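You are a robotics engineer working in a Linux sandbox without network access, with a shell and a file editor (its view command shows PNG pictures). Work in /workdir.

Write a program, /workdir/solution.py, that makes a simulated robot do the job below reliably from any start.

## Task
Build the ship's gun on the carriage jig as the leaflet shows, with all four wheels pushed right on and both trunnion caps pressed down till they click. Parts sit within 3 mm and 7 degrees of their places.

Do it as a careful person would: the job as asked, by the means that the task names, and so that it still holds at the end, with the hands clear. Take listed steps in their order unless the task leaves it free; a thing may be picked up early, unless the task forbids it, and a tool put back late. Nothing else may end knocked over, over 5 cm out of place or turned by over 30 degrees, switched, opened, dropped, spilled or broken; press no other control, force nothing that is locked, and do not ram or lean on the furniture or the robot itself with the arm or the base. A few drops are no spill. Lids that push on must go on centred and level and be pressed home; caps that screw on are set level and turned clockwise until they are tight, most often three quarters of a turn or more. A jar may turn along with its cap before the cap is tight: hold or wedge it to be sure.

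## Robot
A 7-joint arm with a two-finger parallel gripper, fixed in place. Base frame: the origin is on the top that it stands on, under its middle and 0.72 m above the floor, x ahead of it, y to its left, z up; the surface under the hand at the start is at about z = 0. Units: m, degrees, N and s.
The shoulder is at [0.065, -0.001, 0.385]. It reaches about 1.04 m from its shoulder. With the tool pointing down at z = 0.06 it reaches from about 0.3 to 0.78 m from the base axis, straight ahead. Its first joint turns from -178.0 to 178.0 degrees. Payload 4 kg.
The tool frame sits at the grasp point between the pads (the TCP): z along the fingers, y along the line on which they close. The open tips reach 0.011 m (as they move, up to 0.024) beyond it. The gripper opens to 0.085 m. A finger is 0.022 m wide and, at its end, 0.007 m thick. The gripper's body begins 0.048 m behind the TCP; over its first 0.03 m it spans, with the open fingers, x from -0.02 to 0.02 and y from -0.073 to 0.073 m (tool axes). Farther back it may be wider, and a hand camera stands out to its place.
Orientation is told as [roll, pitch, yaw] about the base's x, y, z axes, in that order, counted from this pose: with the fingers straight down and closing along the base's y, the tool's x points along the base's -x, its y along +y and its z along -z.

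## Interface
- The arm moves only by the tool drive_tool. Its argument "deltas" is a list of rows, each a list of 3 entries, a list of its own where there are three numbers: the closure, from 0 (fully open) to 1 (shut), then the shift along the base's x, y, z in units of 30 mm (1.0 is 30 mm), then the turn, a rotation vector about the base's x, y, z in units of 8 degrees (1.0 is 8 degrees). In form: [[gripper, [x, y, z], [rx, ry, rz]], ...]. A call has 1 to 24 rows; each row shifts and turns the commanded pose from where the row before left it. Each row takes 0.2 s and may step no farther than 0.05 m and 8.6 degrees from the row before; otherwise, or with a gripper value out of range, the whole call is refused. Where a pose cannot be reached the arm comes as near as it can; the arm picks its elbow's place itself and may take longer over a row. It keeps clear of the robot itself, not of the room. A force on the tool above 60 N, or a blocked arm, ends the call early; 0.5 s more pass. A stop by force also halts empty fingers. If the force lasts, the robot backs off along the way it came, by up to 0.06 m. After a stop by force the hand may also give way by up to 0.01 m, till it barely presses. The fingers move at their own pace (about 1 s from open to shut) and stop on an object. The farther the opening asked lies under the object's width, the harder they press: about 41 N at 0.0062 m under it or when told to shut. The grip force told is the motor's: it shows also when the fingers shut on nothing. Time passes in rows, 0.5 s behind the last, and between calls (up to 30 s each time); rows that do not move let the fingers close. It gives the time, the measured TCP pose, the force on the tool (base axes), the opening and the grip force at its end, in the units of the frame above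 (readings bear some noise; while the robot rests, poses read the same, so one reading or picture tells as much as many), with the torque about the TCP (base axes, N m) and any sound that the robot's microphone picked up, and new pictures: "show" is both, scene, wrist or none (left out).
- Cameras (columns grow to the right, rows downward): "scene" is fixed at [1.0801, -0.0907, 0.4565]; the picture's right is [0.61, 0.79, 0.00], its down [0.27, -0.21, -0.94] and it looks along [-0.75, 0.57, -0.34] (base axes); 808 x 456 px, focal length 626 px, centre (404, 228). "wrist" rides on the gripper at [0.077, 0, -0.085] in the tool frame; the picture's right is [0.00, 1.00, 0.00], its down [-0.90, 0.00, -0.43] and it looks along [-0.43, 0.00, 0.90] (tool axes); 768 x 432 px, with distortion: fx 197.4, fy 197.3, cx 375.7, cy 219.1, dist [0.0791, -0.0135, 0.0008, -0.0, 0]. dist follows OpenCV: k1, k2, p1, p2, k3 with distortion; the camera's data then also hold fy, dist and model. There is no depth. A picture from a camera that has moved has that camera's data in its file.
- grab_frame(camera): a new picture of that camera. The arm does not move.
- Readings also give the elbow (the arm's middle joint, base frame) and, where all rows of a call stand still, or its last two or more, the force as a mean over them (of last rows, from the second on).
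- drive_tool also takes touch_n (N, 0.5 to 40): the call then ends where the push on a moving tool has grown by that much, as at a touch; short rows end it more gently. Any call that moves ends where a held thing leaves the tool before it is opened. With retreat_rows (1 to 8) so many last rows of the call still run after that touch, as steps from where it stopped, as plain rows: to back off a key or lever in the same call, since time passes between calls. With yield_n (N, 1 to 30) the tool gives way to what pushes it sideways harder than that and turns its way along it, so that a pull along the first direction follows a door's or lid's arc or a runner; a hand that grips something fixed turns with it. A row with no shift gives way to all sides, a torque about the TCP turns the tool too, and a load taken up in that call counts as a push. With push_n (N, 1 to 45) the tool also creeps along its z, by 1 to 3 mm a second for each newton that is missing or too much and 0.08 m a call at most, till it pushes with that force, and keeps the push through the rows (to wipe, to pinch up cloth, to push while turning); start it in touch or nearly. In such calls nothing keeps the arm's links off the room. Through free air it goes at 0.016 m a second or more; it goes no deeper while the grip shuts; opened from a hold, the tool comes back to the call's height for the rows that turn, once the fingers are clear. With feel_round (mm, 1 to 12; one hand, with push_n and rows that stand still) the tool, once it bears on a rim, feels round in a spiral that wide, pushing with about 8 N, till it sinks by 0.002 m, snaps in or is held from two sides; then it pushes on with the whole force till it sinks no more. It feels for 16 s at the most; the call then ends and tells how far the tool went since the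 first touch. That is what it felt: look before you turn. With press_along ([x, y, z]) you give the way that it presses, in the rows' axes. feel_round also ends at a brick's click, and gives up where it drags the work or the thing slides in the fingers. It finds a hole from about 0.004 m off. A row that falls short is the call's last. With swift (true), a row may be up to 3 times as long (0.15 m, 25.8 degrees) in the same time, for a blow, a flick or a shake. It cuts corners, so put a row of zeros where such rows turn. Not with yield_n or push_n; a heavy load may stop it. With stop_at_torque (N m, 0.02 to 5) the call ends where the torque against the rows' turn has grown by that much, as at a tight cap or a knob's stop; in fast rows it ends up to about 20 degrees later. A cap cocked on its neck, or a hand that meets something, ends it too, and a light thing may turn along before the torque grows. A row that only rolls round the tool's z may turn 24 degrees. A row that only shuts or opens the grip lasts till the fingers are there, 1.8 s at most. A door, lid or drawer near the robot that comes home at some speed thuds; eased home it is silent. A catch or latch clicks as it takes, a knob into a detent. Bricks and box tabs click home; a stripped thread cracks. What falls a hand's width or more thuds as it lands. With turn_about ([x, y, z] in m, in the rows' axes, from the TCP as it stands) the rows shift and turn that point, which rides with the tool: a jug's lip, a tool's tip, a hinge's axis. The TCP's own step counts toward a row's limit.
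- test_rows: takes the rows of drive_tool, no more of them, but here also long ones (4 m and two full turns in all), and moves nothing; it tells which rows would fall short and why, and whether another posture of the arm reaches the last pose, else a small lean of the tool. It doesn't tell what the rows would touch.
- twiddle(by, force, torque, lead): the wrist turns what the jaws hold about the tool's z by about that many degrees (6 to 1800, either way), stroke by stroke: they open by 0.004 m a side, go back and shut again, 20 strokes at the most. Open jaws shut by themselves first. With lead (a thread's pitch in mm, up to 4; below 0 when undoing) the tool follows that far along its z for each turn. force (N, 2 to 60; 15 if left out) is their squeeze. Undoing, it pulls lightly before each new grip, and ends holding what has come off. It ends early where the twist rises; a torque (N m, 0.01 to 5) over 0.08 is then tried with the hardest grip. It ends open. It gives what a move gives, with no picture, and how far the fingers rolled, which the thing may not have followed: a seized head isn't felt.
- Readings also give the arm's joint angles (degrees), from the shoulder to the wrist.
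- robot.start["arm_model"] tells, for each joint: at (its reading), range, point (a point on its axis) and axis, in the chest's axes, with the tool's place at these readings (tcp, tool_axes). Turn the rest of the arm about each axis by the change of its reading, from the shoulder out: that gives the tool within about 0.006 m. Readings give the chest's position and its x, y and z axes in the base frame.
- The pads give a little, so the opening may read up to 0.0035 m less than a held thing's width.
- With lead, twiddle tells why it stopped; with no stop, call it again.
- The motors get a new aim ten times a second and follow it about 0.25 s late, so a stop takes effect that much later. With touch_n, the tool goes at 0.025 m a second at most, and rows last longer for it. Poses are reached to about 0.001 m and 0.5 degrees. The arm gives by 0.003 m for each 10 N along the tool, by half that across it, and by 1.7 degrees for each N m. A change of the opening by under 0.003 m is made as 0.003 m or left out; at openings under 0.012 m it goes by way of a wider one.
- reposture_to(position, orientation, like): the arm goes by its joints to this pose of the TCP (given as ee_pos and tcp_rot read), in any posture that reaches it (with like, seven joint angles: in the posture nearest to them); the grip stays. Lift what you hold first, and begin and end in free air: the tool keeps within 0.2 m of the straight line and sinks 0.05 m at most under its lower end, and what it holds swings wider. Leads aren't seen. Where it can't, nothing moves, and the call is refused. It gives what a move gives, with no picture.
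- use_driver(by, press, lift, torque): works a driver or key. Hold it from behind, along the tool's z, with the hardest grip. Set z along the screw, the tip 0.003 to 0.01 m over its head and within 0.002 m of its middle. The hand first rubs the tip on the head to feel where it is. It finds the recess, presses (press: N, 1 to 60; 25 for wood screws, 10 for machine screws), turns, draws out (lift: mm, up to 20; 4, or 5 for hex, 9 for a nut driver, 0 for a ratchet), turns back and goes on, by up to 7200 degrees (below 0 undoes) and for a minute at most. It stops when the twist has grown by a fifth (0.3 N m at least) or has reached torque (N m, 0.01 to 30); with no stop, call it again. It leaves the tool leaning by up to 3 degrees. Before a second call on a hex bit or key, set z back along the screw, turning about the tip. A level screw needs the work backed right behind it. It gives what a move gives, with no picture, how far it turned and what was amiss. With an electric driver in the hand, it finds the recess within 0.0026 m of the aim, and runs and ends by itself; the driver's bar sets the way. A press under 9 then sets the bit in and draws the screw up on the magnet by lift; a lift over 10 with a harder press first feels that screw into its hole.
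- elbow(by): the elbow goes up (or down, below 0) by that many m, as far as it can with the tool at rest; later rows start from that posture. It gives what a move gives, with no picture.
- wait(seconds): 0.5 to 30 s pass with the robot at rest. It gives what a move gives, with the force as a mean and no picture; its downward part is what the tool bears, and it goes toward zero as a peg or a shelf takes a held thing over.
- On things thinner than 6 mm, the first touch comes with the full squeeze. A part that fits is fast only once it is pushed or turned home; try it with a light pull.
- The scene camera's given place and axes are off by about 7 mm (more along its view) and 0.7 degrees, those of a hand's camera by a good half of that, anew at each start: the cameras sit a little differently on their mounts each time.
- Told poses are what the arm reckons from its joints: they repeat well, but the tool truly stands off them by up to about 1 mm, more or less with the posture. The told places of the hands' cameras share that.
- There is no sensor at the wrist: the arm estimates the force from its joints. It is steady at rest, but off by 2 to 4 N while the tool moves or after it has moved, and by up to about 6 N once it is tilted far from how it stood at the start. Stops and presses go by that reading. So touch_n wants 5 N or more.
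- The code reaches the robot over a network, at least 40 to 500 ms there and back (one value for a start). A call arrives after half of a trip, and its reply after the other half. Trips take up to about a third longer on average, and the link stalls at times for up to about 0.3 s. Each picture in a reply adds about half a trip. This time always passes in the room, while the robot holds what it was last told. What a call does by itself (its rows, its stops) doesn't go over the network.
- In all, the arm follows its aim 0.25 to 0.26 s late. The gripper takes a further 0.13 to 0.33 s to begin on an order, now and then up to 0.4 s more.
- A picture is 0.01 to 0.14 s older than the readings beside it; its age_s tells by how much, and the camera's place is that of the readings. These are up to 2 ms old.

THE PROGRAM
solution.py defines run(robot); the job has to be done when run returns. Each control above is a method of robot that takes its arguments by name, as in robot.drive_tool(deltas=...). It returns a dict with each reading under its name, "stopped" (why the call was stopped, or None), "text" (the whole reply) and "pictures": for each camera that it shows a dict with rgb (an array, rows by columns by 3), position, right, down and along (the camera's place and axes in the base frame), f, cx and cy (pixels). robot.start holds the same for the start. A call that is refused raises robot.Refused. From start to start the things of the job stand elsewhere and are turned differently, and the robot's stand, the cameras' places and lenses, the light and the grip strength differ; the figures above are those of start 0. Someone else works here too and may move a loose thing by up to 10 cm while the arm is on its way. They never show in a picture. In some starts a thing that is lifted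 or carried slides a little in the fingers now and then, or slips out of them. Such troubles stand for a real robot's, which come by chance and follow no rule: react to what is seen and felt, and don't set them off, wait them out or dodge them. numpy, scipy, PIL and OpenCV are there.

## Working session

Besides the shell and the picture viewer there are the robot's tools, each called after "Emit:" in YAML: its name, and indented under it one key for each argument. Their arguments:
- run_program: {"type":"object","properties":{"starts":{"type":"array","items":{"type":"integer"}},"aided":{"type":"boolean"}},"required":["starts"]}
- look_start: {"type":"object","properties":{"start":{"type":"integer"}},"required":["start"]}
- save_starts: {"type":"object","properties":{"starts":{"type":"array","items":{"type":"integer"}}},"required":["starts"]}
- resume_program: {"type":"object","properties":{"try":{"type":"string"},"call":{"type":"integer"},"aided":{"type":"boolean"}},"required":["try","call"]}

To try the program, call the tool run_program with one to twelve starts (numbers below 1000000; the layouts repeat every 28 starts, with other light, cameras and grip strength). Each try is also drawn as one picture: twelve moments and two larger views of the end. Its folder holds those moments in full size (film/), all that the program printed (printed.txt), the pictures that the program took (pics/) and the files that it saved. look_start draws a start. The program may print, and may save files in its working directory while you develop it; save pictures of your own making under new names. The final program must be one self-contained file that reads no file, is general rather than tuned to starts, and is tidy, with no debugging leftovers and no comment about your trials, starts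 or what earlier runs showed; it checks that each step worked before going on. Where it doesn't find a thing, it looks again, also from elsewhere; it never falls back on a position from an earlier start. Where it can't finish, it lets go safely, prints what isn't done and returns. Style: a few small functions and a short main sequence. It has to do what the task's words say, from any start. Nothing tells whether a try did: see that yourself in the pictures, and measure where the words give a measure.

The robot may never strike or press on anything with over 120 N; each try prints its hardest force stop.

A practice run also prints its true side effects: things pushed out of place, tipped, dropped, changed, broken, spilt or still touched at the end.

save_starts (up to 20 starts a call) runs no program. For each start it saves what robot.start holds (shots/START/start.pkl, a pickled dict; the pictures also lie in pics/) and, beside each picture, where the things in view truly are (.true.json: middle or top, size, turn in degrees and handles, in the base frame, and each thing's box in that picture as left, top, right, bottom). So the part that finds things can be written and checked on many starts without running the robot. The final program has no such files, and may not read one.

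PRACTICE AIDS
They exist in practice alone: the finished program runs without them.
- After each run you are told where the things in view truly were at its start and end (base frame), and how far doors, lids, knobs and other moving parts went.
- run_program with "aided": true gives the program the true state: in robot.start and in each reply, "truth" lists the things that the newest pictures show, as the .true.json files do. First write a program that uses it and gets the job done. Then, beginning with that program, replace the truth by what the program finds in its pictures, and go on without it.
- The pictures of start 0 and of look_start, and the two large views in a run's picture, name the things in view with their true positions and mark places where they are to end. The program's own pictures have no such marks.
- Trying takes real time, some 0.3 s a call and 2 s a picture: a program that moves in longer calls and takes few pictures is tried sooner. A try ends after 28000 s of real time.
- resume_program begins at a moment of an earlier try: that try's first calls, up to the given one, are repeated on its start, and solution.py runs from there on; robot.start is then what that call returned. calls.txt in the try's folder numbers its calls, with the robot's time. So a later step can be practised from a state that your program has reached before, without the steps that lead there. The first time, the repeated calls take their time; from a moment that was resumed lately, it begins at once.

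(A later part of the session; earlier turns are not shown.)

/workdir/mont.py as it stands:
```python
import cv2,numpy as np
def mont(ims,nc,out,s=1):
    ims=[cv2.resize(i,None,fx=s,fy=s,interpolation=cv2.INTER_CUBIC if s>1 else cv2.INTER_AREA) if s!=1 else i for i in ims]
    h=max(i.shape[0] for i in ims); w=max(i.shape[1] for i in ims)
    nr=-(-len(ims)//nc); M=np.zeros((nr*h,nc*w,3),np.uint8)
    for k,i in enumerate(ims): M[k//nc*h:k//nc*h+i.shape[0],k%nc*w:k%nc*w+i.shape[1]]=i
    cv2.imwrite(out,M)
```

```bash
cd /workdir && cat src/a_geom.py src/b_hand.py
```

```text
"""Builds the ship's gun on the carriage jig, in the order of the leaflet.

Lengths are in mm, angles in degrees, and a pose is a 4 x 4 matrix. Parts are found by
fitting their shapes to the hand camera's pictures, which are calibrated on the mat's grid.
"""
import itertools
from dataclasses import dataclass
from functools import lru_cache

import cv2
import numpy as np
from scipy.optimize import least_squares
from scipy.spatial import ConvexHull
from scipy.spatial.transform import Rotation


class Unfinished(Exception):
    """A step could not be done."""


# ---------------------------------------------------------------- poses

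X, Y, Z = np.eye(3)


def shift(x=0.0, y=0.0, z=0.0):
    pose = np.eye(4)
    pose[:3, 3] = x, y, z
    return pose


def turn(axis, degrees=1.0):
    pose = np.eye(4)
    pose[:3, :3] = cv2.Rodrigues(np.radians(degrees) * np.asarray(axis, float))[0]
    return pose


def nudge(vector):
    """The pose of a shift (first three numbers) and a rotation vector (last three)."""
    return shift(*vector[:3]) @ turn(vector[3:6])


def rotation_vector(pose):
    return np.degrees(Rotation.from_matrix(pose[:3, :3]).as_rotvec())


def offset(a, b):
    """The nudge that leads from pose a to pose b, in the axes of a."""
    between = inv(a) @ b
    return np.r_[between[:3, 3], rotation_vector(between)]


def inv(pose):
    return np.linalg.inv(pose)


def apply(pose, points):
    return np.asarray(points) @ pose[:3, :3].T + pose[:3, 3]


def norm(vectors):
    return np.linalg.norm(vectors, axis=-1)


def unit(vectors):
    return vectors / (norm(vectors)[..., None] + 1e-12)


def wrap(degrees):
    return (degrees + 180) % 360 - 180


def heading(vector):
    return np.degrees(np.arctan2(vector[1], vector[0]))


# ---------------------------------------------------------------- shapes

def triangulate(outline):
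    """Cuts a counter-clockwise polygon into triangles, ear by ear."""
    def left(a, b, c):
        (x1, y1), (x2, y2) = outline[b] - outline[a], outline[c] - outline[a]
        return x1 * y2 - x2 * y1

    rest, faces = list(range(len(outline))), []
    while len(rest) > 2:
        a, b, c = rest[:3]
        covered = (min(left(a, b, p), left(b, c, p), left(c, a, p)) > -1e-9 for p in rest[3:])
        if len(rest) == 3 or (left(a, b, c) > 1e-9 and not any(covered)):
            faces.append((a, b, c))
            del rest[1]
        else:
            rest.append(rest.pop(0))
    return faces


def prism(outline, half):
    """Triangles of a counter-clockwise (x, z) outline drawn out to y = +-half."""
    outline = np.array(outline, float)
    near, far = (np.insert(outline, 1, y, axis=1) for y in (-half, half))
    faces = []
    for a, b, c in triangulate(outline):
        faces += [near[[a, b, c]], far[[c, b, a]]]
    for b in range(len(outline)):
        faces += [[near[b - 1], far[b - 1], far[b]], [near[b - 1], far[b], near[b]]]
    return np.array(faces)


def lathe(outline, sides=32):
    """Triangles of an (x, radius) outline, given towards +x, spun round the x axis."""
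    angles = 2 * np.pi * (np.arange(sides) + 0.5) / sides
    rings = np.array([np.c_[np.full(sides, x), r * np.cos(angles), r * np.sin(angles)]
                      for x, r in outline])
    a, b = rings[:-1], rings[1:]
    a2, b2 = np.roll(a, -1, 1), np.roll(b, -1, 1)
    return np.concatenate([np.stack([a, a2, b2], 2), np.stack([a, b2, b], 2)]).reshape(-1, 3, 3)


def block(x0, x1, y0, y1, z0, z1):
    return prism([(x0, z0), (x1, z0), (x1, z1), (x0, z1)], (y1 - y0) / 2) + Y * (y0 + y1) / 2


def notch(middle, width, level, depth, chamfer=1.2):
    """Outline of a chamfered notch, towards +x; it is cut upwards for a positive depth."""
    a, b, lip = middle - width / 2, middle + width / 2, level + np.sign(depth) * chamfer
    return [(a - chamfer, level), (a, lip), (a, level + depth),
            (b, level + depth), (b, lip), (b + chamfer, level)]


def mirrored(outline):
    return [(-x, r) for x, r in outline[::-1]] + outline


def crosswise(faces):
    """Turns triangles so that what ran along x runs along y."""
    return apply(turn(Z, 90), faces)


class Shape:
    """A solid: its triangles, points on its skin, and points along its edges."""

    def __init__(self, *pieces, spacing=1.5):
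        faces = np.concatenate(pieces)
        normals = np.cross(faces[:, 1] - faces[:, 0], faces[:, 2] - faces[:, 0])
        keep = norm(normals) > 1e-6
        self.faces, self.normals = faces[keep], unit(normals[keep])
        self.low, self.high = faces.min((0, 1)), faces.max((0, 1))
        self.middle = (self.low + self.high) / 2
        self.radius = norm(self.high - self.middle)
        self._sample_edges(spacing)
        self._sample_skin(norm(normals[keep]) / 2, spacing)

    def _sample_edges(self, spacing):
        owner, rows = {}, []
        for face, normal in zip(self.faces.round(5), self.normals):
            for a, b in zip(face, np.roll(face, -1, 0)):
                owner[tuple(a), tuple(b)] = normal
        for (a, b), normal in owner.items():
            other = owner.get((b, a), -normal)
            if a < b and normal @ other < 0.9999:
                step = np.subtract(b, a)
                count = max(1, round(norm(step) / spacing))
                rows += [(a + step * (k + 0.5) / count, unit(step), normal, other)
                         for k in range(count)]
        self.edge, self.along, self.left, self.right = np.array(rows).transpose(1, 0, 2)
        self.sharp = (self.left * self.right).sum(1) < 0.6

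    def _sample_skin(self, areas, spacing):
        random = np.random.default_rng(0)
        face = random.choice(len(areas), int(2 * areas.sum() / spacing ** 2), p=areas / areas.sum())
        inner = np.einsum("nk,nkd->nd", random.dirichlet([1, 1, 1], len(face)), self.faces[face])
        self.skin, self.skin_normals = inner, self.normals[face]
        points = np.vstack([self.edge[self.sharp], self.faces.reshape(-1, 3), inner])
        self.hull = points[np.unique((points / 2).round(), axis=0, return_index=True)[1]]


# ---------------------------------------------------------------- the kit

AXLE = Shape(
    crosswise(prism([(-30, 0), *notch(0, 40.4, 0, 3), (30, 0), (30, 20),
                     *notch(20, 8.6, 20, -5)[::-1], *notch(-20, 8.6, 20, -5)[::-1], (-30, 20)], 7)),
    crosswise(lathe(mirrored([(29, 4.5), (42, 4.5), (45, 2.8), (45, 0)]))) + 10 * Z)
PIN = apply(turn(Y, -90), lathe([(46, 0), (46, 1.5), (51, 1.5), (53, 0.4), (53, 0)], 12))
CHEEK = Shape(
    prism([(-63, 0), *notch(-43, 14.4, 0, 5), *notch(45, 14.4, 0, 5), (63, 0), (63, 47),
           *notch(37, 10.4, 47, -9)[::-1], (7, 47), (7, 39), (-9, 39), (-9, 31), (-25, 31),
           (-25, 23), (-41, 23), (-41, 16), (-63, 16)], 4), PIN + 25 * X, PIN + 49 * X)
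WHEEL = Shape(crosswise(lathe([(-5, 4.7), (-5, 15.5), (5, 15.5), (5, 4.7), (-5, 4.7)], 48)))
QUOIN = Shape(
    prism([(-20, 0), *notch(0, 14.4, 0, 5), (20, 0), (20, 13), (-4, 23), (-20, 23)], 11),
    lathe([(-30, 0), (-30, 1.5), (-28, 3.7), (-25.5, 3.9), (-23, 2), (-19, 2)], 16) + 17 * Z)
BARREL = Shape(
    lathe([(-102, 0), (-102, 1.8), (-100, 4.3), (-97, 5), (-94, 4.5), (-92, 2.7), (-90, 3),
           (-86, 14.7), (-82, 15), (-82, 13.8), (-42, 12.8), (-42, 13.7), (-39, 13.7),
           (-39, 12.5), (11, 11.8), (11, 12.7), (14, 12.7), (14, 11.2), (70, 8.8), (70, 9.6),
           (72, 9.6), (72, 8.7), (76, 8.7), (83, 10.5), (87, 9.5), (87, 0)]),
    crosswise(lathe(mirrored([(24, 5), (24, 0)]))), spacing=2)
CAP = Shape(prism([(-17, 0), (-5.5, 0), (-4.5, 1.3), (4.5, 1.3), (5.5, 0), (17, 0), (17, 5),
                   *[(7.4 * np.cos(a), 2.3 + 7.4 * np.sin(a))
                     for a in np.radians(np.linspace(21.4, 158.6, 11))], (-17, 5)], 4.5), spacing=1)
JIG = Shape(
    prism([(-62, 9), (62, 9), (62, 35), *notch(44, 14.4, 35, -7)[::-1],
           *notch(-44, 14.4, 35, -7)[::-1], (-62, 35)], 20),
    block(-75, 75, -50, 50, 0, 10), spacing=2.5)

# The board's frame has its origin in the middle of its top, with x along its length.
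BOARD_HALF = np.array([340.0, 165.0])
BOARD_THICKNESS = 9.0
GRID = 20.0
HOLDERS = Shape(
    *[block(-241, -191, y + side, y + side + 5, 0, 10) for y in (55, 110) for side in (-9.3, 4.3)],
    *[block(x - 20, x + 20, y + side, y + side + 5, 0, 6)
      for x in (140, 202) for y in (-40, -95) for side in (-10.2, 5.2)],
    *[block(x + side, x + side + 5, y - 10, y + 10, 0, 6)
      for x in (140, 202) for y in (-40, -95) for side in (-20, 15)],
    *[block(x - 3, x + 3, y - 3, y + 3, 0, 7) for x in (264.5, 285.5) for y in (-40, -95)],
    *[block(x - 2, x + 2, y - 4, y + 4, 0, 21) for x in (223, 237.5) for y in (60, 100)],
    *[block(221, 239.5, y - 4, y + 4, 0, 14) for y in (60, 100)],
    block(142, 150, 74, 86, 0, 4), spacing=2)


# ---------------------------------------------------------------- the hand and the arm

FULL_GAP = 85.0
DOWN = np.diag([-1.0, 1.0, -1.0, 1.0])


def tip(gap):
    """How far the finger tips reach beyond the TCP at an opening."""
    return np.sqrt(57.5 ** 2 - (gap / 2 - 5.5) ** 2) - 33


class Solids:
    """Convex pieces, each given by its corners."""

    def __init__(self, pieces):
        hulls = [ConvexHull(corners) for corners in pieces]
        planes = [np.unique(hull.equations.round(6), axis=0) for hull in hulls]
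        self.planes = np.vstack(planes).astype(np.float32)
        self.starts = np.cumsum([0] + [len(p) for p in planes[:-1]])
        self.corners = np.vstack(pieces)
        self.pieces = pieces

    def distance(self, points):
        """The least distance of the points from the pieces, negative inside."""
        if len(points) == 0:
            return np.inf
        heights = self.planes[:, :3] @ points.T.astype(np.float32) + self.planes[:, 3:]
        return min(piece.max(0).min() for piece in np.split(heights, self.starts[1:]))


def corners(x0, x1, y0, y1, z0, z1):
    return np.array(list(itertools.product((x0, x1), (y0, y1), (z0, z1))), float)


@lru_cache(None)
def hand_shape(gap):
    """The hand at an opening, in the tool's frame: fingers and links first, then the body."""
    y, z, elbow = gap / 2, tip(gap), (55 + gap / 12, -63 - gap * 0.28)
    links = [(11, [(y, z), (y + 7.5, z), (y + 7.5, z - 38), (y, z - 38)]),
             (13.5, [(y + 1, z - 31), (y + 9, z - 28), (y + 31, z - 46), (y + 31, z - 57),
                     (y + 1, z - 50)]),
             (19.5, [(y + 1, z - 41), (y + 10, z - 37), (y + 15, z - 46), (20, -82), (6, -76)]),
             (14, [(y + 19, z - 50), (y + 31, z - 46), (elbow[0] + 8, elbow[1] + 2),
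                   (elbow[0] + 6, elbow[1] - 7), (30, -92), (30, -76)])]
    pieces = [np.array([(x, side * a, b) for x in (-half, half) for a, b in outline])
              for half, outline in links for side in (-1, 1)]
    return Solids(pieces + [corners(-20, 20, -38, 38, -90, -48), corners(-62, 40, -42, 42, -150, -76),
                            corners(60, 105, -17, 17, -125, -76), corners(-48, 90, -48, 48, -190, -150),
                            corners(-48, 48, -48, 48, -355, -190)])


class Kinematics:
    """The arm's joints for a tool pose, in the posture with the elbow on top."""

    def __init__(self, start):
        model = start["arm_model"]
        chest = shift(*np.multiply(start["chest position"], 1000))
        chest[:3, :3] = np.transpose(start["chest axes"])
        self.at, self.range = np.array(model["at"]), np.array(model["range"])
        self.points = apply(chest, np.multiply(model["point"], 1000))
        self.axes = unit(np.array(model["axis"]) @ chest[:3, :3].T)
        tool = shift(*np.multiply(model["tcp"], 1000))
        tool[:3, :3] = Rotation.from_matrix(np.transpose(model["tool_axes"])).as_matrix()
        self.tool = chest @ tool

    def forward(self, joints):
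        """The tool's pose, and each joint's point and axis."""
        pose, points, axes = np.eye(4), [], []
        for point, axis, angle in zip(self.points, self.axes, joints - self.at):
            points.append(apply(pose, point))
            axes.append(pose[:3, :3] @ axis)
            step = turn(axis, angle)
            step[:3, 3] = point - step[:3, :3] @ point
            pose = pose @ step
        return pose @ self.tool, np.array(points), np.array(axes)

    def solve(self, goal):
        """The joints at a tool pose, or None where it is out of easy reach."""
        wrist = apply(goal, -Z * norm(self.tool[:3, 3] - self.points[5])) - self.points[1]
        upper, lower = norm(self.points[3] - self.points[1]), norm(self.points[5] - self.points[3])
        if norm(wrist) > 0.982 * (upper + lower):
            return None
        bearing = heading(wrist)
        joints = np.array([bearing, 45, 0, 80, 0, 55, wrap(heading(goal[:3, 0]) - bearing)])
        free = [0, 1, 3, 4, 5, 6]
        for _ in range(40):
            tool, points, axes = self.forward(joints)
            error = np.r_[(goal - tool)[:3, 3] / 5, rotation_vector(goal @ inv(tool))]
            if norm(error) < 0.3:
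                joints = wrap(joints)
                inside = (joints > self.range[:, 0] + 5) & (joints < self.range[:, 1] - 5)
                return joints if inside.all() else None
            slopes = np.c_[np.radians(np.cross(axes, tool[:3, 3] - points)) / 5, axes][free].T
            step = np.linalg.solve(slopes.T @ slopes + 0.003 * np.eye(6), slopes.T @ error)
            joints[free] += step * min(1, 30 / abs(step).max())
        return None


def lean_and_spin(pose):
    """Splits a tool's orientation into its lean from straight down and its spin."""
    axis = np.cross(-Z, pose[:3, 2])
    lean = unit(axis) * np.degrees(np.arctan2(norm(axis), -pose[2, 2]))
    return lean, heading((turn(-lean) @ pose @ DOWN)[:3, 0])


class Arm:
    """Moves the tool, and keeps the commanded pose and the latest readings."""

    def __init__(self, robot):
        self.robot, self.reply = robot, robot.start
        self.kinematics = Kinematics(robot.start)
        self.aim = self.pose
        self.closure = 1 - min(self.gap / FULL_GAP, 1)

    @property
    def pose(self):
        pose = shift(*np.multiply(self.reply["ee_pos"], 1000))
        pose[:3, :3] = Rotation.from_euler("xyz", self.reply["tcp_rot"], degrees=True).as_matrix()
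        return pose @ DOWN

    @property
    def gap(self):
        return self.reply["finger_gap"] * 1000

    @property
    def force(self):
        return np.array(self.reply["contact_force"])

    def follow(self, poses, **options):
        """Drives through poses, one to a row. Returns whether it got to the end."""
        for first in range(0, len(poses), 24):
            chain = [self.aim] + poses[first:first + 24]
            rows = [[float(self.closure), ((b - a)[:3, 3] / 30).tolist(),
                     (rotation_vector(b @ inv(a)) / 8).tolist()] for a, b in zip(chain, chain[1:])]
            self.reply = self.robot.drive_tool(deltas=rows, show="none", **options)
            self.aim = chain[-1]
            if self.reply["stopped"] or "out of reach" in self.reply["text"]:
                self.aim = self.pose
                return False
        return True

    def route(self, start, goal, step=40.0):
        """Poses on the straight way to a goal, spinning the way that the last joint allows."""
        (lean0, spin0), (lean1, spin1) = lean_and_spin(start), lean_and_spin(goal)
        spin = wrap(spin1 - spin0)
        if abs(spin) > 15:
            now, then = np.array(self.reply["joint angles"]), self.kinematics.solve(goal)
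            if then is not None:
                wanted = then[0] + then[6] - (now[0] + now[6] - 0.8 * now[2] - 0.5 * now[4])
                spin = wanted + wrap(spin - wanted)
        way = (goal - start)[:3, 3]
        count = int(np.ceil(max(norm(way) / step, (abs(spin) + norm(lean1 - lean0)) / 8, 1)))
        return [shift(*(start[:3, 3] + t * way)) @ turn(lean0 + t * (lean1 - lean0))
                @ turn(Z, spin0 + t * spin) @ DOWN for t in np.arange(1, count + 1) / count]

    def move(self, goal, step=40.0, **options):
        return self.follow(self.route(self.aim, goal, step), **options)

    def open_to(self, gap):
        self.closure = 1 - np.clip(gap / FULL_GAP, 0, 1)
        self.follow([self.aim])

    def picture(self, camera="wrist"):
        return self.robot.grab_frame(camera=camera)["pictures"][camera]
```

```bash
cd /workdir && cat src/c_view.py src/d_fit.py
```

```text
# ---------------------------------------------------------------- pictures

@lru_cache(None)
def lens_maps(fx, fy, cx, cy, distortion, size):
    matrix = np.array([[fx, 0, cx], [0, fy, cy], [0, 0, 1]])
    return cv2.initUndistortRectifyMap(matrix, np.array(distortion), None, matrix, size, cv2.CV_32FC1)


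def sample(image, pixels):
    """The image's values at an array of (column, row) places."""
    grid = pixels.reshape(len(pixels), -1, 2).astype(np.float32)
    values = cv2.remap(image, grid, None, cv2.INTER_LINEAR, borderMode=cv2.BORDER_REPLICATE)
    return values.reshape(pixels.shape[:-1] + image.shape[2:])


class View:
    """An undistorted picture, with the camera's pose and the hand's."""

    def __init__(self, picture, tool=None, gap=FULL_GAP):
        self.focal = np.array([picture["f"], picture.get("fy", picture["f"])])
        self.centre = np.array([picture["cx"], picture["cy"]])
        self.size = picture["rgb"].shape[1::-1]
        maps = lens_maps(*self.focal, *self.centre, tuple(picture.get("dist", [0] * 5)), self.size)
        self.rgb = cv2.remap(picture["rgb"].astype(np.float32), *maps, cv2.INTER_CUBIC)
        self.told = shift(*np.multiply(picture["position"], 1000))
        axes = np.transpose([picture["right"], picture["down"], picture["along"]])
        self.told[:3, :3] = Rotation.from_matrix(axes).as_matrix()
        self.camera, self.tool, self.gap = self.told, tool, gap
        self.clear = ((maps[0] > 2) & (maps[0] < self.size[0] - 3)
                      & (maps[1] > 2) & (maps[1] < self.size[1] - 3)).astype(np.float32)
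        red, green, blue = np.log(cv2.GaussianBlur(self.rgb, (0, 0), 0.7).clip(0) + 4).transpose(2, 0, 1)
        self.tint = np.dstack([red - green, green - blue, green])

    def project(self, points, camera=None):
        local = apply(inv(self.camera if camera is None else camera), points)
        return local[..., :2] / np.maximum(local[..., 2:], 5) * self.focal + self.centre

    def on_level(self, pixels, height):
        """The points at a height that are seen at the pixels."""
        flat = (pixels - self.centre) / self.focal
        rays = np.insert(flat, 2, 1, axis=-1) @ self.camera[:3, :3].T
        return self.camera[:3, 3] + rays * ((self.camera[2, 3] - height)
                                            / np.maximum(-rays[..., 2:], 1e-3))

    def sees(self, points):
        """Which points lie in the picture and are not behind the hand."""
        pixels = self.project(points)
        inside = ((pixels > 0) & (pixels < np.array(self.size) - 1)).all(-1)
        ahead = apply(inv(self.camera), points)[..., 2] > 10
        return inside & ahead & (sample(self.clear, pixels) > 0.99)

    def mask_hand(self):
        for piece in hand_shape(round(self.gap)).pieces[:9]:
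            outline = cv2.convexHull(self.project(apply(self.tool, piece)).astype(np.float32))
            cv2.fillConvexPoly(self.clear, (outline * 16).astype(np.int32), 0, shift=4)

    def blueness(self):
        return -self.tint[..., 0] - self.tint[..., 1]


# ---------------------------------------------------------------- the board

def find_board(view):
    """The board's rough pose: the rectangle that holds most blue, with the red cheeks at -x."""
    cell = 8.0
    ticks = np.arange(-1200, 1200, cell)
    ground = np.dstack([*np.meshgrid(ticks, ticks), np.full((len(ticks),) * 2, BOARD_THICKNESS)])
    seen, tint = view.sees(ground), sample(view.tint, view.project(ground))
    tint -= np.median(view.tint, axis=(0, 1))
    blue = (-tint[..., 0] - tint[..., 1] > 0.2) & (tint[..., 2] > -1.1)
    votes = np.where(seen, np.where(blue, 1.0, -0.5), 0).astype(np.float32)
    best = (0, None)
    for yaw in np.arange(0, 180, 2.0):
        kernel = np.zeros((101, 101), np.float32)
        outline = cv2.boxPoints(((50, 50), tuple(2 * BOARD_HALF / cell - 1), yaw))
        cv2.fillConvexPoly(kernel, (outline * 16).astype(np.int32), 1, shift=4)
        _, score, _, (column, row) = cv2.minMaxLoc(cv2.filter2D(votes, -1, kernel) / kernel.sum())
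        if score > best[0]:
            best = score, shift(ticks[column], ticks[row], BOARD_THICKNESS) @ turn(Z, yaw)
    score, board = best
    if score < 0.2:
        return None
    local = apply(inv(board), ground)
    red = seen & (tint[..., 0] - tint[..., 1] > 0.6) & (abs(local[..., :2]) < BOARD_HALF).all(-1)
    if not red.any():
        return None
    return board if np.median(local[red][:, 0]) < 0 else board @ turn(Z, 180)


def peaks(profiles):
    """The place, between samples, and the height of each row's highest value."""
    rows, top = np.arange(len(profiles)), profiles[:, 1:-1].argmax(1) + 1
    before, at, after = (profiles[rows, top + k] for k in (-1, 0, 1))
    return top + (0.5 * (before - after) / np.minimum(before - 2 * at + after, -1e-9)).clip(-1, 1), at


def blur_rows(profiles, sigma):
    return cv2.GaussianBlur(profiles, (2 * int(3 * sigma) + 1, 1), sigma, borderType=cv2.BORDER_REPLICATE)


def board_marks(view, board, points, across, reach, outline):
    """Finds the board's outline, or its grid lines, near points on them.

    Returns the points that were found, their pixels, and the lines' normals in the picture.
    """
    along = np.cross(Z, across)
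    steps = np.linspace(-reach, reach, 61)
    patch = (points[:, None, None] + steps[:, None, None] * across[:, None, None]
             + np.linspace(-7, 7, 11)[:, None] * along[:, None, None])
    patch = apply(board, patch)
    pixels = view.project(patch)
    good = view.sees(patch).all((1, 2))
    blueness = sample(view.blueness(), pixels)
    mat = np.median(blueness[good, :10]) if good.any() else 0
    if outline:
        place, height = peaks(-np.gradient(blur_rows(blueness.mean(2), 1.0), axis=1))
        good &= (height > 0.02) & (abs(np.median(blueness[:, :10], axis=(1, 2)) - mat) < 0.12)
    else:
        level = sample(view.tint[..., 2], pixels).mean(2)
        place, height = peaks(blur_rows(level, 15 / reach) - blur_rows(level, 60 / reach))
        good &= (height > 0.008) & (abs(blueness.mean(2) - mat).max(1) < 0.12)
        good &= norm(patch[:, 0, 0] - view.camera[:3, 3]) < 330
    found = points + np.interp(place, np.arange(61), steps)[:, None] * across
    pixels = view.project(apply(board, found))
    tangents = unit(view.project(apply(board, found + along)) - pixels)
    return points[good], pixels[good], tangents[good] @ [[0, 1], [-1, 0]]


def board_lines(outline):
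    """Points on the board's outline or on its grid lines, and the way across the line at each."""
    points, across = [], []
    for axis, other in ((X, Y), (Y, X)):
        half, other_half = BOARD_HALF @ axis[:2], BOARD_HALF @ other[:2]
        ticks = GRID * np.arange(-20, 21)
        lines = (-half, half) if outline else ticks[abs(ticks) < half - 10]
        for line, place in itertools.product(lines, ticks[abs(ticks + 10) < other_half - 8] + 10):
            points.append(line * axis + place * other)
            across.append(axis * (np.sign(line) if outline else 1))
    return np.array(points), np.array(across)


def calibrate(views, board):
    """Fits the camera's seat on the hand and the board's pose to the views.

    Returns both, and the middling error in pixels that is left.
    """
    values = np.zeros(12)
    spread = np.array([10, 10, 10, 1, 1, 1, 100, 100, 0.3, 0.1, 0.1, 10])
    for reach, outline in ((45, True), (14, True), (7, False), (4, False)):
        points, across = board_lines(outline)
        marks = [board_marks(view, board @ nudge(values[6:]), points, across, reach, outline)
                 for view in views]

        def errors(values):
            seat, placed = nudge(values), board @ nudge(values[6:])
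            misses = [((view.project(apply(placed, on_board), view.told @ seat) - pixels) * normals).sum(1)
                      for view, (on_board, pixels, normals) in zip(views, marks)]
            return np.concatenate(misses + [values / spread])

        fit = least_squares(errors, values, loss="soft_l1", f_scale=1.0 if outline else 0.4)
        values = fit.x
        for view in views:
            view.camera = view.told @ nudge(values)
    error = np.median(abs(fit.fun)) if len(fit.fun) > 300 else np.inf
    return nudge(values), board @ nudge(values[6:]), error


# ---------------------------------------------------------------- finding parts

# Each colour's tint against the mat's (red over green, green over blue, brightness), and spread.
COLOURS = {
    "mat": ((0.0, 0.0, -0.1), (0.06, 0.06, 0.6)),
    "pale": ((0.15, 0.14, 0.45), (0.06, 0.07, 0.4)),
    "black": ((0.19, 0.08, -0.9), (0.06, 0.07, 0.35)),
    "wood": ((0.57, 0.43, -0.4), (0.12, 0.12, 0.7)),
    "red": ((0.9, 0.21, -0.6), (0.2, 0.09, 0.7)),
    "yellow": ((0.34, 0.73, 0.2), (0.12, 0.19, 0.7)),
}
ON_EACH_SIDE = tuple(turn(X, angle) for angle in (0, 90, 180, -90))
FLIP = turn(Z, 180)


@dataclass(eq=False)
class Kind:
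    """A sort of part: how it looks, how it can lie, and which turns leave it the same."""
    name: str
    shape: Shape
    colour: str
    rests: tuple
    twins: tuple = (np.eye(4),)


@dataclass(eq=False)
class Part:
    kind: Kind
    pose: np.ndarray
    seat: np.ndarray = None

    @property
    def middle(self):
        return apply(self.pose, self.kind.shape.middle)


AXLES = Kind("axletree", AXLE, "wood", tuple(turn(Y, a) for a in (0, 90, 180)), (np.eye(4), FLIP))
CHEEKS = Kind("cheek", CHEEK, "red", (np.eye(4), turn(X, 90), turn(X, -90)))
WHEELS = Kind("wheel", WHEEL, "wood", ON_EACH_SIDE[:2], (np.eye(4), FLIP))
QUOINS = Kind("quoin", QUOIN, "yellow", (*ON_EACH_SIDE[:2], turn(X, -90), turn(X, 180),
                                         turn(Y, 157.4), turn(Y, 90)))
BARRELS = Kind("barrel", BARREL, "black", (turn(Y, 1.5),), (np.eye(4), turn(X, 180)))
CAPS = Kind("trunnion cap", CAP, "yellow", (*ON_EACH_SIDE[:2], turn(Y, 163)), (np.eye(4), FLIP))
JIGS = Kind("jig", JIG, "pale", (np.eye(4),), (np.eye(4), FLIP))
FIXTURES = Kind("holders", HOLDERS, "pale", ())


def classify(view, mat):
    """Gives the view a map for each colour: how likely each pixel is to be of it."""
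    tint = view.tint - mat
    odds = {name: (1 + (((tint - np.float32(mean)) / np.float32(spread)) ** 2).sum(2) / 6) ** -4
            for name, (mean, spread) in COLOURS.items()}
    total = sum(odds.values()) + 1e-5
    view.likeness = {name: odd / total for name, odd in odds.items()}


def silhouette(view, shape, pose):
    mask = np.zeros(view.clear.shape, np.uint8)
    eye = apply(inv(pose), view.camera[:3, 3])
    faces = apply(pose, shape.faces[((eye - shape.faces[:, 0]) * shape.normals).sum(1) > 0])
    faces = faces[(apply(inv(view.camera), faces)[..., 2] > 15).all(1)]
    for face in (view.project(faces) * 16).astype(np.int32):
        cv2.fillConvexPoly(mask, face, 1, shift=4)
    return mask


def hidden(eye, points, parts):
    """Which points have a face of one of the parts between them and the eye."""
    rays, covered = points - eye, np.zeros(len(points), bool)
    for part in parts:
        shape, towards = part.kind.shape, part.middle - eye
        near = np.flatnonzero(norm(np.cross(unit(rays), towards)) < shape.radius)
        local = rays[near] @ part.pose[:3, :3]
        faces = shape.faces - apply(inv(part.pose), eye)
        depth = (faces[:, 0] * shape.normals).sum(1)
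        faces, normals, depth = faces[depth < 0], shape.normals[depth < 0], depth[depth < 0]
        hit = local @ normals.T < depth - 0.25
        for k in range(3):
            hit &= local @ np.cross(faces[:, k - 1], faces[:, k]).T <= 0
        covered[near] |= hit.any(1)
    return covered


def visible_edges(view, part, others):
    """The part's edge points in sight, their outward normals in the picture, and which outline it."""
    shape, eye = part.kind.shape, view.camera[:3, 3]
    to_eye = unit(apply(inv(part.pose), eye) - shape.edge)
    left, right = (to_eye * shape.left).sum(1), (to_eye * shape.right).sum(1)
    outline = (left > 0) != (right > 0)
    pick = np.flatnonzero(outline | (shape.sharp & (np.minimum(left, right) > 0.2)))
    points = apply(part.pose, shape.edge[pick])
    pick = pick[view.sees(points) & ~hidden(eye, points, [part, *others])] if len(pick) else pick
    pixels, ahead, outward = (view.project(apply(part.pose, shape.edge[pick] + 0.1 * way[pick]))
                              for way in (0 * shape.along, shape.along, shape.left + shape.right))
    normals = unit(ahead - pixels) @ [[0, 1], [-1, 0]]
    normals *= np.where(((outward - pixels) * normals).sum(1) < 0, -1, 1)[:, None]
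    return shape.edge[pick], pixels, normals, outline[pick]


def match_edges(view, part, others, reach):
    """Looks across each of the part's edges, up to reach pixels, for the edge in the picture.

    Returns the edge points, the pixels found, the normals, a weight and the distance of each.
    """
    points, pixels, normals, outline = visible_edges(view, part, others)
    if len(points) == 0:
        return points, pixels, normals, np.zeros(0), np.zeros(0)
    steps = np.arange(-reach - 2, reach + 2.1, 0.5)
    line = pixels[:, None] + steps[:, None] * normals[:, None]
    strip = line[:, :, None] + np.array([-0.8, 0, 0.8])[:, None] * (normals @ [[0, 1], [-1, 0]])[:, None, None]
    rgb = sample(view.rgb, strip).mean(2)
    change = (rgb[:, 2:] - rgb[:, :-2]) @ [[2, 0, 0.4], [-2, 2, 0.4], [0, -2, 0.2]]
    strength = norm(change)[:, 3:-3] / (rgb.mean((1, 2))[:, None] + 20)
    likeness = sample(view.likeness[part.kind.colour], line)
    inner, outer = likeness[:, :-8], likeness[:, 8:]
    fitting = np.where(outline[:, None], (0.1 + inner) * (1 - 0.6 * outer), 0.6 * inner * outer)
    fitting *= sample(view.clear, line[:, 8:]) * sample(view.clear, line[:, :-8])
    summit = (strength >= np.roll(strength, 1, 1)) & (strength >= np.roll(strength, -1, 1))
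    summit[:, [0, -1]] = False
    merit = summit * np.minimum(strength / 0.15, 1.5) * fitting * np.exp(-(steps[4:-4] / reach) ** 2)
    rows, best = np.arange(len(points)), merit.argmax(1).clip(1, merit.shape[1] - 2)
    place, height = peaks(strength[rows[:, None], best[:, None] + [-1, 0, 1]])
    distance = steps[4] + 0.5 * (best + place - 1)
    weight = summit[rows, best] * fitting[rows, best] * np.clip((height - 0.03) / 0.12, 0, 1)
    return points, pixels + distance[:, None] * normals, normals, weight, distance


def fit(part, views, others, spread, frame=None, reaches=(6, 3, 2)):
    """A copy of the part, moved so that its edges lie on those in the views.

    The spread is how far it may be off, along and about the axes of the frame.
    """
    frame = shift(*part.middle) if frame is None else frame
    values, relative = np.zeros(6), inv(frame) @ part.pose
    moved = Part(part.kind, part.pose, part.seat)
    for reach in reaches:
        matches = [match_edges(view, moved, others, reach) for view in views]
        scales = [np.sqrt(weight * 250 / max(len(weight), 120)) for *_, weight, _ in matches]
        tolerance = reach / 5

        def errors(values):
            pose = frame @ nudge(values) @ relative
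            misses = [((view.project(apply(pose, points)) - pixels) * normals).sum(1)
                      for view, (points, pixels, normals, _, _) in zip(views, matches)]
            soft = [scale * np.sign(miss) * tolerance * np.sqrt(np.log1p((miss / tolerance) ** 2))
                    for scale, miss in zip(scales, misses)]
            return np.concatenate(soft + [values / spread])

        values = values + least_squares(lambda step: errors(values + step), np.zeros(6),
                                        method="lm", max_nfev=70, xtol=1e-3, ftol=1e-4).x
        moved.pose = frame @ nudge(values) @ relative
    return moved


def support(part, views, others):
    """How well the views bear out the part's pose, from 0 to 1; None if it is out of sight."""
    edges = filled = count = 0
    for view in views:
        *_, weight, distance = match_edges(view, part, others, 2)
        shape, eye = part.kind.shape, view.camera[:3, 3]
        points = apply(part.pose, shape.skin[:300])
        facing = (unit(eye - points) * (shape.skin_normals[:300] @ part.pose[:3, :3].T)).sum(1) > 0.3
        points = points[facing & view.sees(points) & ~hidden(eye, points, [part, *others])]
        if len(weight) > 10 and len(points) > 5:
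            edges += (np.minimum(weight / 0.4, 1) * np.exp(-(distance / 0.9) ** 2)).sum()
            filled += sample(view.likeness[part.kind.colour], view.project(points)).mean() * len(weight)
            count += len(weight)
    return edges * filled / count ** 2 if count else None


def unexplained(view, colour, others, bench):
    """Where the view shows a colour on the bench that the other parts don't account for.

    Also gives the mask of the pixels that count.
    """
    counts = np.zeros(view.clear.shape, np.uint8)
    rim = np.vstack([np.linspace(a, b, 30) for a, b in zip(bench, np.roll(bench, -1, 0))])
    rim = rim[apply(inv(view.camera), rim)[:, 2] > 15]
    cv2.fillPoly(counts, [view.project(rim).astype(np.int32)], 1)
    for other in others:
        if other.kind.colour == colour:
            counts[cv2.dilate(silhouette(view, other.kind.shape, other.pose), np.ones((5, 5))) > 0] = 0
    counts = counts * view.clear
    return view.likeness[colour] * counts, counts


def blobs(views, kind, others, bench):
    """The places where several views show a patch that could be a part of this kind."""
    sides = np.sort(kind.shape.high - kind.shape.low)
    found = []
    for view in views:
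        mask = (unexplained(view, kind.colour, others, bench)[0] > 0.5).astype(np.uint8)
        mask = cv2.morphologyEx(mask, cv2.MORPH_OPEN, np.ones((3, 3)))
        _, _, stats, middles = cv2.connectedComponentsWithStats(mask)
        places = view.on_level(middles[1:], BOARD_THICKNESS + sides[1] / 2)
        areas = stats[1:, 4] * (apply(inv(view.camera), places)[:, 2] / view.focal[0]) ** 2
        found += list(places[(areas > 0.25 * sides[0] * sides[2]) & (areas < 8 * sides[1] * sides[2])])
    found, places = np.reshape(found, (-1, 3)), []
    while len(found):
        close = norm(found[:, None] - found) < 8 + sides[2] / 4
        group = close[close.sum(1).argmax()]
        if group.sum() >= min(2, len(views) - 1):
            places.append(np.median(found[group], axis=0))
        found = found[~group]
    return places


def best_views(views, place, count):
    """The views that show a place and its surroundings best."""
    ring = place + corners(-20, 20, -20, 20, 0, 0)
    return sorted((view for view in views if view.sees(ring).mean() > 0.4),
                  key=lambda view: norm(view.camera[:3, 3] - place) / view.sees(ring).mean() ** 2)[:count]


def lying_at(kind, rest, yaw, place, floor):
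    """The pose of a part that lies one way, with its middle over a place."""
    pose = turn(Z, yaw) @ rest
    middle = apply(pose, kind.shape.middle)
    return shift(*(place - middle)[:2], floor - apply(pose, kind.shape.hull)[:, 2].min()) @ pose


def guesses(view, kind, place, floor, evidence):
    """For each way of lying, the poses whose silhouettes cover the evidence best."""
    poses = []
    for rest in kind.rests:
        scored = []
        for yaw in np.arange(0, 360, 6 if kind.shape.radius > 55 else 12):
            pose = lying_at(kind, rest, yaw, place, floor)
            mask = np.pad(silhouette(view, kind.shape, pose), 100)
            x, y, w, h = cv2.boundingRect(mask)
            if w == 0:
                continue
            inside = mask[y - 4:y + h + 4, x - 4:x + w + 4].astype(np.float32)
            rim = cv2.dilate(inside, np.ones((7, 7))) - inside
            scores = cv2.matchTemplate(evidence[y - 24:y + h + 24, x - 24:x + w + 24],
                                       inside - rim, cv2.TM_CCORR)
            _, score, _, at = cv2.minMaxLoc(scores)
            middle = apply(pose, kind.shape.middle)
            target = view.on_level(view.project(middle) + at - 20, middle[2])
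            scored.append((score, yaw, shift(*(target - middle)) @ pose))
        scored.sort(key=lambda guess: -guess[0])
        for score, _, pose in scored:
            if sum(rest is r for r, _, _ in poses) < 3 and not any(
                    rest is r and norm(difference(kind, p, pose)[3:]) < 30 for r, _, p in poses):
                poses.append((rest, score, pose))
    top = max((score for _, score, _ in poses), default=0)
    return [pose for _, score, pose in poses if score > 0.55 * top > 0]


def difference(kind, a, b):
    """The least offset between two poses of a part, its symmetry allowed for."""
    least = min((offset(a, b @ twin) for twin in kind.twins), key=lambda d: norm(d[3:]))
    if kind is WHEELS:
        axis = (inv(a) @ b)[:3, 1]
        least[3:] = np.degrees(np.cross(Y, axis * np.sign(axis[1] + 1e-9)))
        least[3:] *= np.degrees(np.arccos(min(abs(axis[1]), 1))) / (norm(least[3:]) + 1e-9)
    return least


def identify(kind, place, floor, views, others, bench):
    """The part of this kind that best explains the views around a place, and its support."""
    views = best_views(views, place, 3)
    if not views:
        return None, 0
    likeness, counts = unexplained(views[0], kind.colour, others, bench)
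    evidence = np.pad((2 * likeness - counts).astype(np.float32), 100)
    best = None, 0
    for pose in guesses(views[0], kind, place, floor, evidence):
        part = fit(Part(kind, pose), views, others, [8, 8, 4, 8, 8, 10], reaches=(9, 6, 3, 2))
        score = support(part, views, others) or 0
        if score > best[1]:
            best = part, score
    return best
```

```bash
cd /workdir && cat ex.py dat.py t_id.py tab.py
```

```text
import pickle
def run(robot):
    arm=Arm(robot); shots=[]
    def snap(name):
        r=robot.grab_frame(camera='wrist')
        shots.append((name,r['pictures']['wrist'],arm.pose,arm.gap,r.get('truth')))
        v=View(r['pictures']['wrist'],arm.pose,arm.gap); v.mask_hand(); return v
    def go(goal):
        arm.follow(arm.route(arm.aim,goal)+[goal])
    def reachable(options):
        ok=[p for p in options if arm.kinematics.solve(p) is not None]
        return ok[0] if ok else None
    board=find_board(View(robot.start['pictures']['scene']))
    go(shift(z=max(0,340-arm.aim[2,3]))@arm.aim)
    g=reachable([board@shift(0,-20,320)@turn(Z,s)@shift(30,0,0)@DOWN for s in (-90,90)])
    go(g); v=snap('over'); board=find_board(v); views=[v]
    plan=[]
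    for u,spin,lean in [(-170,0,0),(0,0,20),(170,0,0),(170,180,0),(0,180,-20),(-170,180,0),(0,90,15),(0,-90,15),(0,90,-15),(0,-90,-15)]:
        g=board@shift(u,-20,150)@turn(Z,spin-90)@shift(30,0,0)@turn(Y,lean)@DOWN
        j=arm.kinematics.solve(g)
        if j is not None: plan.append((round((j[0]+j[6])/60),u,g))
        else: print('no',u,spin,lean)
    for _,_,g in sorted(plan,key=lambda t:t[:2]):
        go(g); views.append(snap('survey')); print(arm.reply['joint angles'],arm.reply['elbow'])
    seat,board,err=calibrate(views,board)
    print(offset(np.eye(4),seat).round(2),offset(np.eye(4),board).round(2),err)
    truth={}
    for s in shots:
        for t in s[4]: truth[t['name'],tuple(t['centre'][:2])]=t
    seen=[]
    for t in sorted(truth.values(),key=lambda t:t['centre'][1]):
        if 'leaflet' in t['name'] or 'board' in t['name']: continue
        c=np.array(t['centre'])*1000
        if any(norm(c-q)<5 for q in seen): continue
        seen.append(c)
        spin=lean_and_spin(arm.aim)[1]
        for side in (-45,45):
            away=np.cross(Z,unit(c*[1,1,0]))
            g=reachable([shift(c[0],c[1],c[2]+t['size'][2]*500+50)@turn(away,-l)@turn(Z,spin+d)@shift(35,side,0)@DOWN for l in (0,15,30) for d in (0,45,-45,90,-90)])
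            go(shift(z=130-arm.aim[2,3])@arm.aim); go(shift(z=130-g[2,3])@g); go(g); snap(t['name'])
    pickle.dump((shots,robot.start['pictures']['scene']),open('x_shots.pkl','wb'))
from lib import *
import pickle
from mont import mont
SH={'axletree':AXLE,'carriage cheek':CHEEK,'carriage wheel':WHEEL,'quoin':QUOIN,'gun barrel':BARREL,'trunnion cap':CAP,'carriage jig':JIG}
def true_pose(t):
    s=SH[t['name']]
    return shift(*(np.array(t['centre'])*1000))@turn(Z,t['yaw'])@shift(*-s.middle)
def load(run):
    shots,scene=pickle.load(open(f'runs/{run}/x_shots.pkl','rb'))
    V=[]
    for n,p,tool,gap,tr in shots:
        v=View(p,tool,gap); v.mask_hand(); v.name=n; v.truth=tr; V.append(v)
    board=find_board(V[0])
    seat,board,err=calibrate([v for v in V if v.name in('over','survey')],board)
    for v in V:
        v.camera=v.told@seat; v.clear=View(shots[0][1]).clear; v.mask_hand()
    return V,board
import sys,time
from dat import *
KD={'axletree':AXLES,'carriage cheek':CHEEKS,'carriage wheel':WHEELS,'quoin':QUOINS,'gun barrel':BARRELS,'trunnion cap':CAPS,'carriage jig':JIGS}
def draw(v,parts,c,half=55,s=3):
    u=v.project(c).round().astype(int); im=np.pad(v.rgb.clip(0,255).astype(np.uint8)[...,::-1],((200,200),(200,200),(0,0)))
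    u=u.clip(0,[767,431])
    im=cv2.resize(im[u[1]+200-half:u[1]+200+half,u[0]+200-half:u[0]+200+half],None,fx=s,fy=s,interpolation=cv2.INTER_CUBIC)
    im=(255*(im/255.)**0.7).astype(np.uint8)
    for p in parts:
        _,px,n,o=visible_edges(v,p,[q for q in parts if q is not p])
        for q,oo in zip(((px-u+half+0.5)*s-0.5).round().astype(int),o):
            if 0<=q[0]<im.shape[1] and 0<=q[1]<im.shape[0]: im[q[1],q[0]]=(0,255,0) if oo else (255,255,0)
    return im
def prep(run):
    V,board=load(run)
    g=apply(board,np.array([(x,y,0) for x in range(-330,330,7) for y in range(-160,160,7)],float))
    mat=np.median([np.median(sample(v.tint,v.project(g))[v.sees(g)],0) for v in V[:11]],0)
    for v in V: classify(v,mat)
    return V,board
if __name__=='__main__':
  ims=[]
  for run in sys.argv[1:]:
    V,board=prep(run)
    bench=apply(board,[(-470,-205,-9),(470,-205,-9),(470,200,-9),(-470,200,-9)])
    S=[v for v in V if v.name in('over','survey')]
    fx=[Part(FIXTURES,board)]
    truth={(t['name'],tuple(t['centre'][:2])):t for v in S for t in v.truth if t['name'] in KD}.values()
    for kind in (JIGS,CHEEKS,BARRELS,AXLES,WHEELS,QUOINS,CAPS):
        t0=time.time(); B=blobs(S,kind,fx,bench) if kind is not JIGS else [apply(board,[0,35,20])]
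        for pl in B:
            l=apply(inv(board),pl); fl=board[2,3]-(0 if (abs(l[:2])<BOARD_HALF+3).all() else 9)
            p,sc=identify(kind,pl,fl,S,fx,bench)
            if p is None: print(kind.name,pl.round(),'none'); continue
            t=min(truth,key=lambda t:norm(np.array(t['centre'])*1000-p.middle))
            close=best_views(V[11:],p.middle,2)
            q,s2=identify(kind,p.middle,fl,close,fx,bench)
            if q is None: q=p
            print(f"{kind.name:13}{t['name']:15}t{t['tilt']:<3}",round(sc,2),round(s2,2),difference(kind,true_pose(t),p.pose).round(1) if KD[t['name']] is kind else '',difference(kind,true_pose(t),q.pose).round(1) if KD[t['name']] is kind else '')
            if KD[t['name']] is kind and close: ims.append(draw(close[0],[q]+fx,q.middle))
        print('  time',round(time.time()-t0,1))
  mont(ims[:15],5,'v/a.png')
import json,pickle,sys,numpy as np
def things(s):
    L=json.load(open(f'shots/{s}/pics/000_scene.true.json'))['things']
    for t in json.load(open(f'shots/{s}/pics/000_wrist.true.json'))['things']:
        if not any(u['centre']==t['centre'] for u in L): L.append(t)
    return L
if __name__=='__main__':
  for s in range(28):
    d=pickle.load(open(f'shots/{s}/start.pkl','rb'))
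    L=things(s)
    N={t['name']:t for t in L}
    ch=[t for t in L if t['name']=='carriage cheek']
    if 'gun carriage board' in N:
        b=N['gun carriage board']; c=np.array(b['centre'][:2]); y=b['yaw']
    else:
        cp=[t for t in L if t['name']=='trunnion cap']
        y=cp[0]['yaw']; R=np.array([[np.cos(np.radians(y)),-np.sin(np.radians(y))],[np.sin(np.radians(y)),np.cos(np.radians(y))]])
        c=np.mean([t['centre'][:2] for t in cp],0)-R@[0.275,-0.0675]
    R=np.array([[np.cos(np.radians(y)),-np.sin(np.radians(y))],[np.sin(np.radians(y)),np.cos(np.radians(y))]])
    p=d['pictures']['scene']
    print('==',s,'board',c.round(3),y,'ee',np.round(d['ee_pos'],2),'cam',p['position'].round(2),len(L))
    o=''
    for t in sorted(L,key=lambda t:t['name']):
        q=R.T@(np.array(t['centre'][:2])-c)*1000
        n=t['name'].split()[-1]
        if n=='board': continue
        key=(n,round(q[0]),round(q[1]))
        yy=(t['yaw']-y+180)%360-180
        if n in('cheek','cap','jig','barrel','wheel') and yy==0 and t['tilt']==0: 
            if n in ('wheel',): o+=' w'
            elif n in('cheek','cap','jig','barrel'): o+=f" {n[:2]}({q[0]:.0f},{q[1]:.0f})" if s<2 else ' '+n[:2]
            continue
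        o+=f" {n[:4]}({q[0]:.0f},{q[1]:.0f},{t['centre'][2]*1000:.0f};{yy:.0f},t{t['tilt']})"
    print('   ',o)
```

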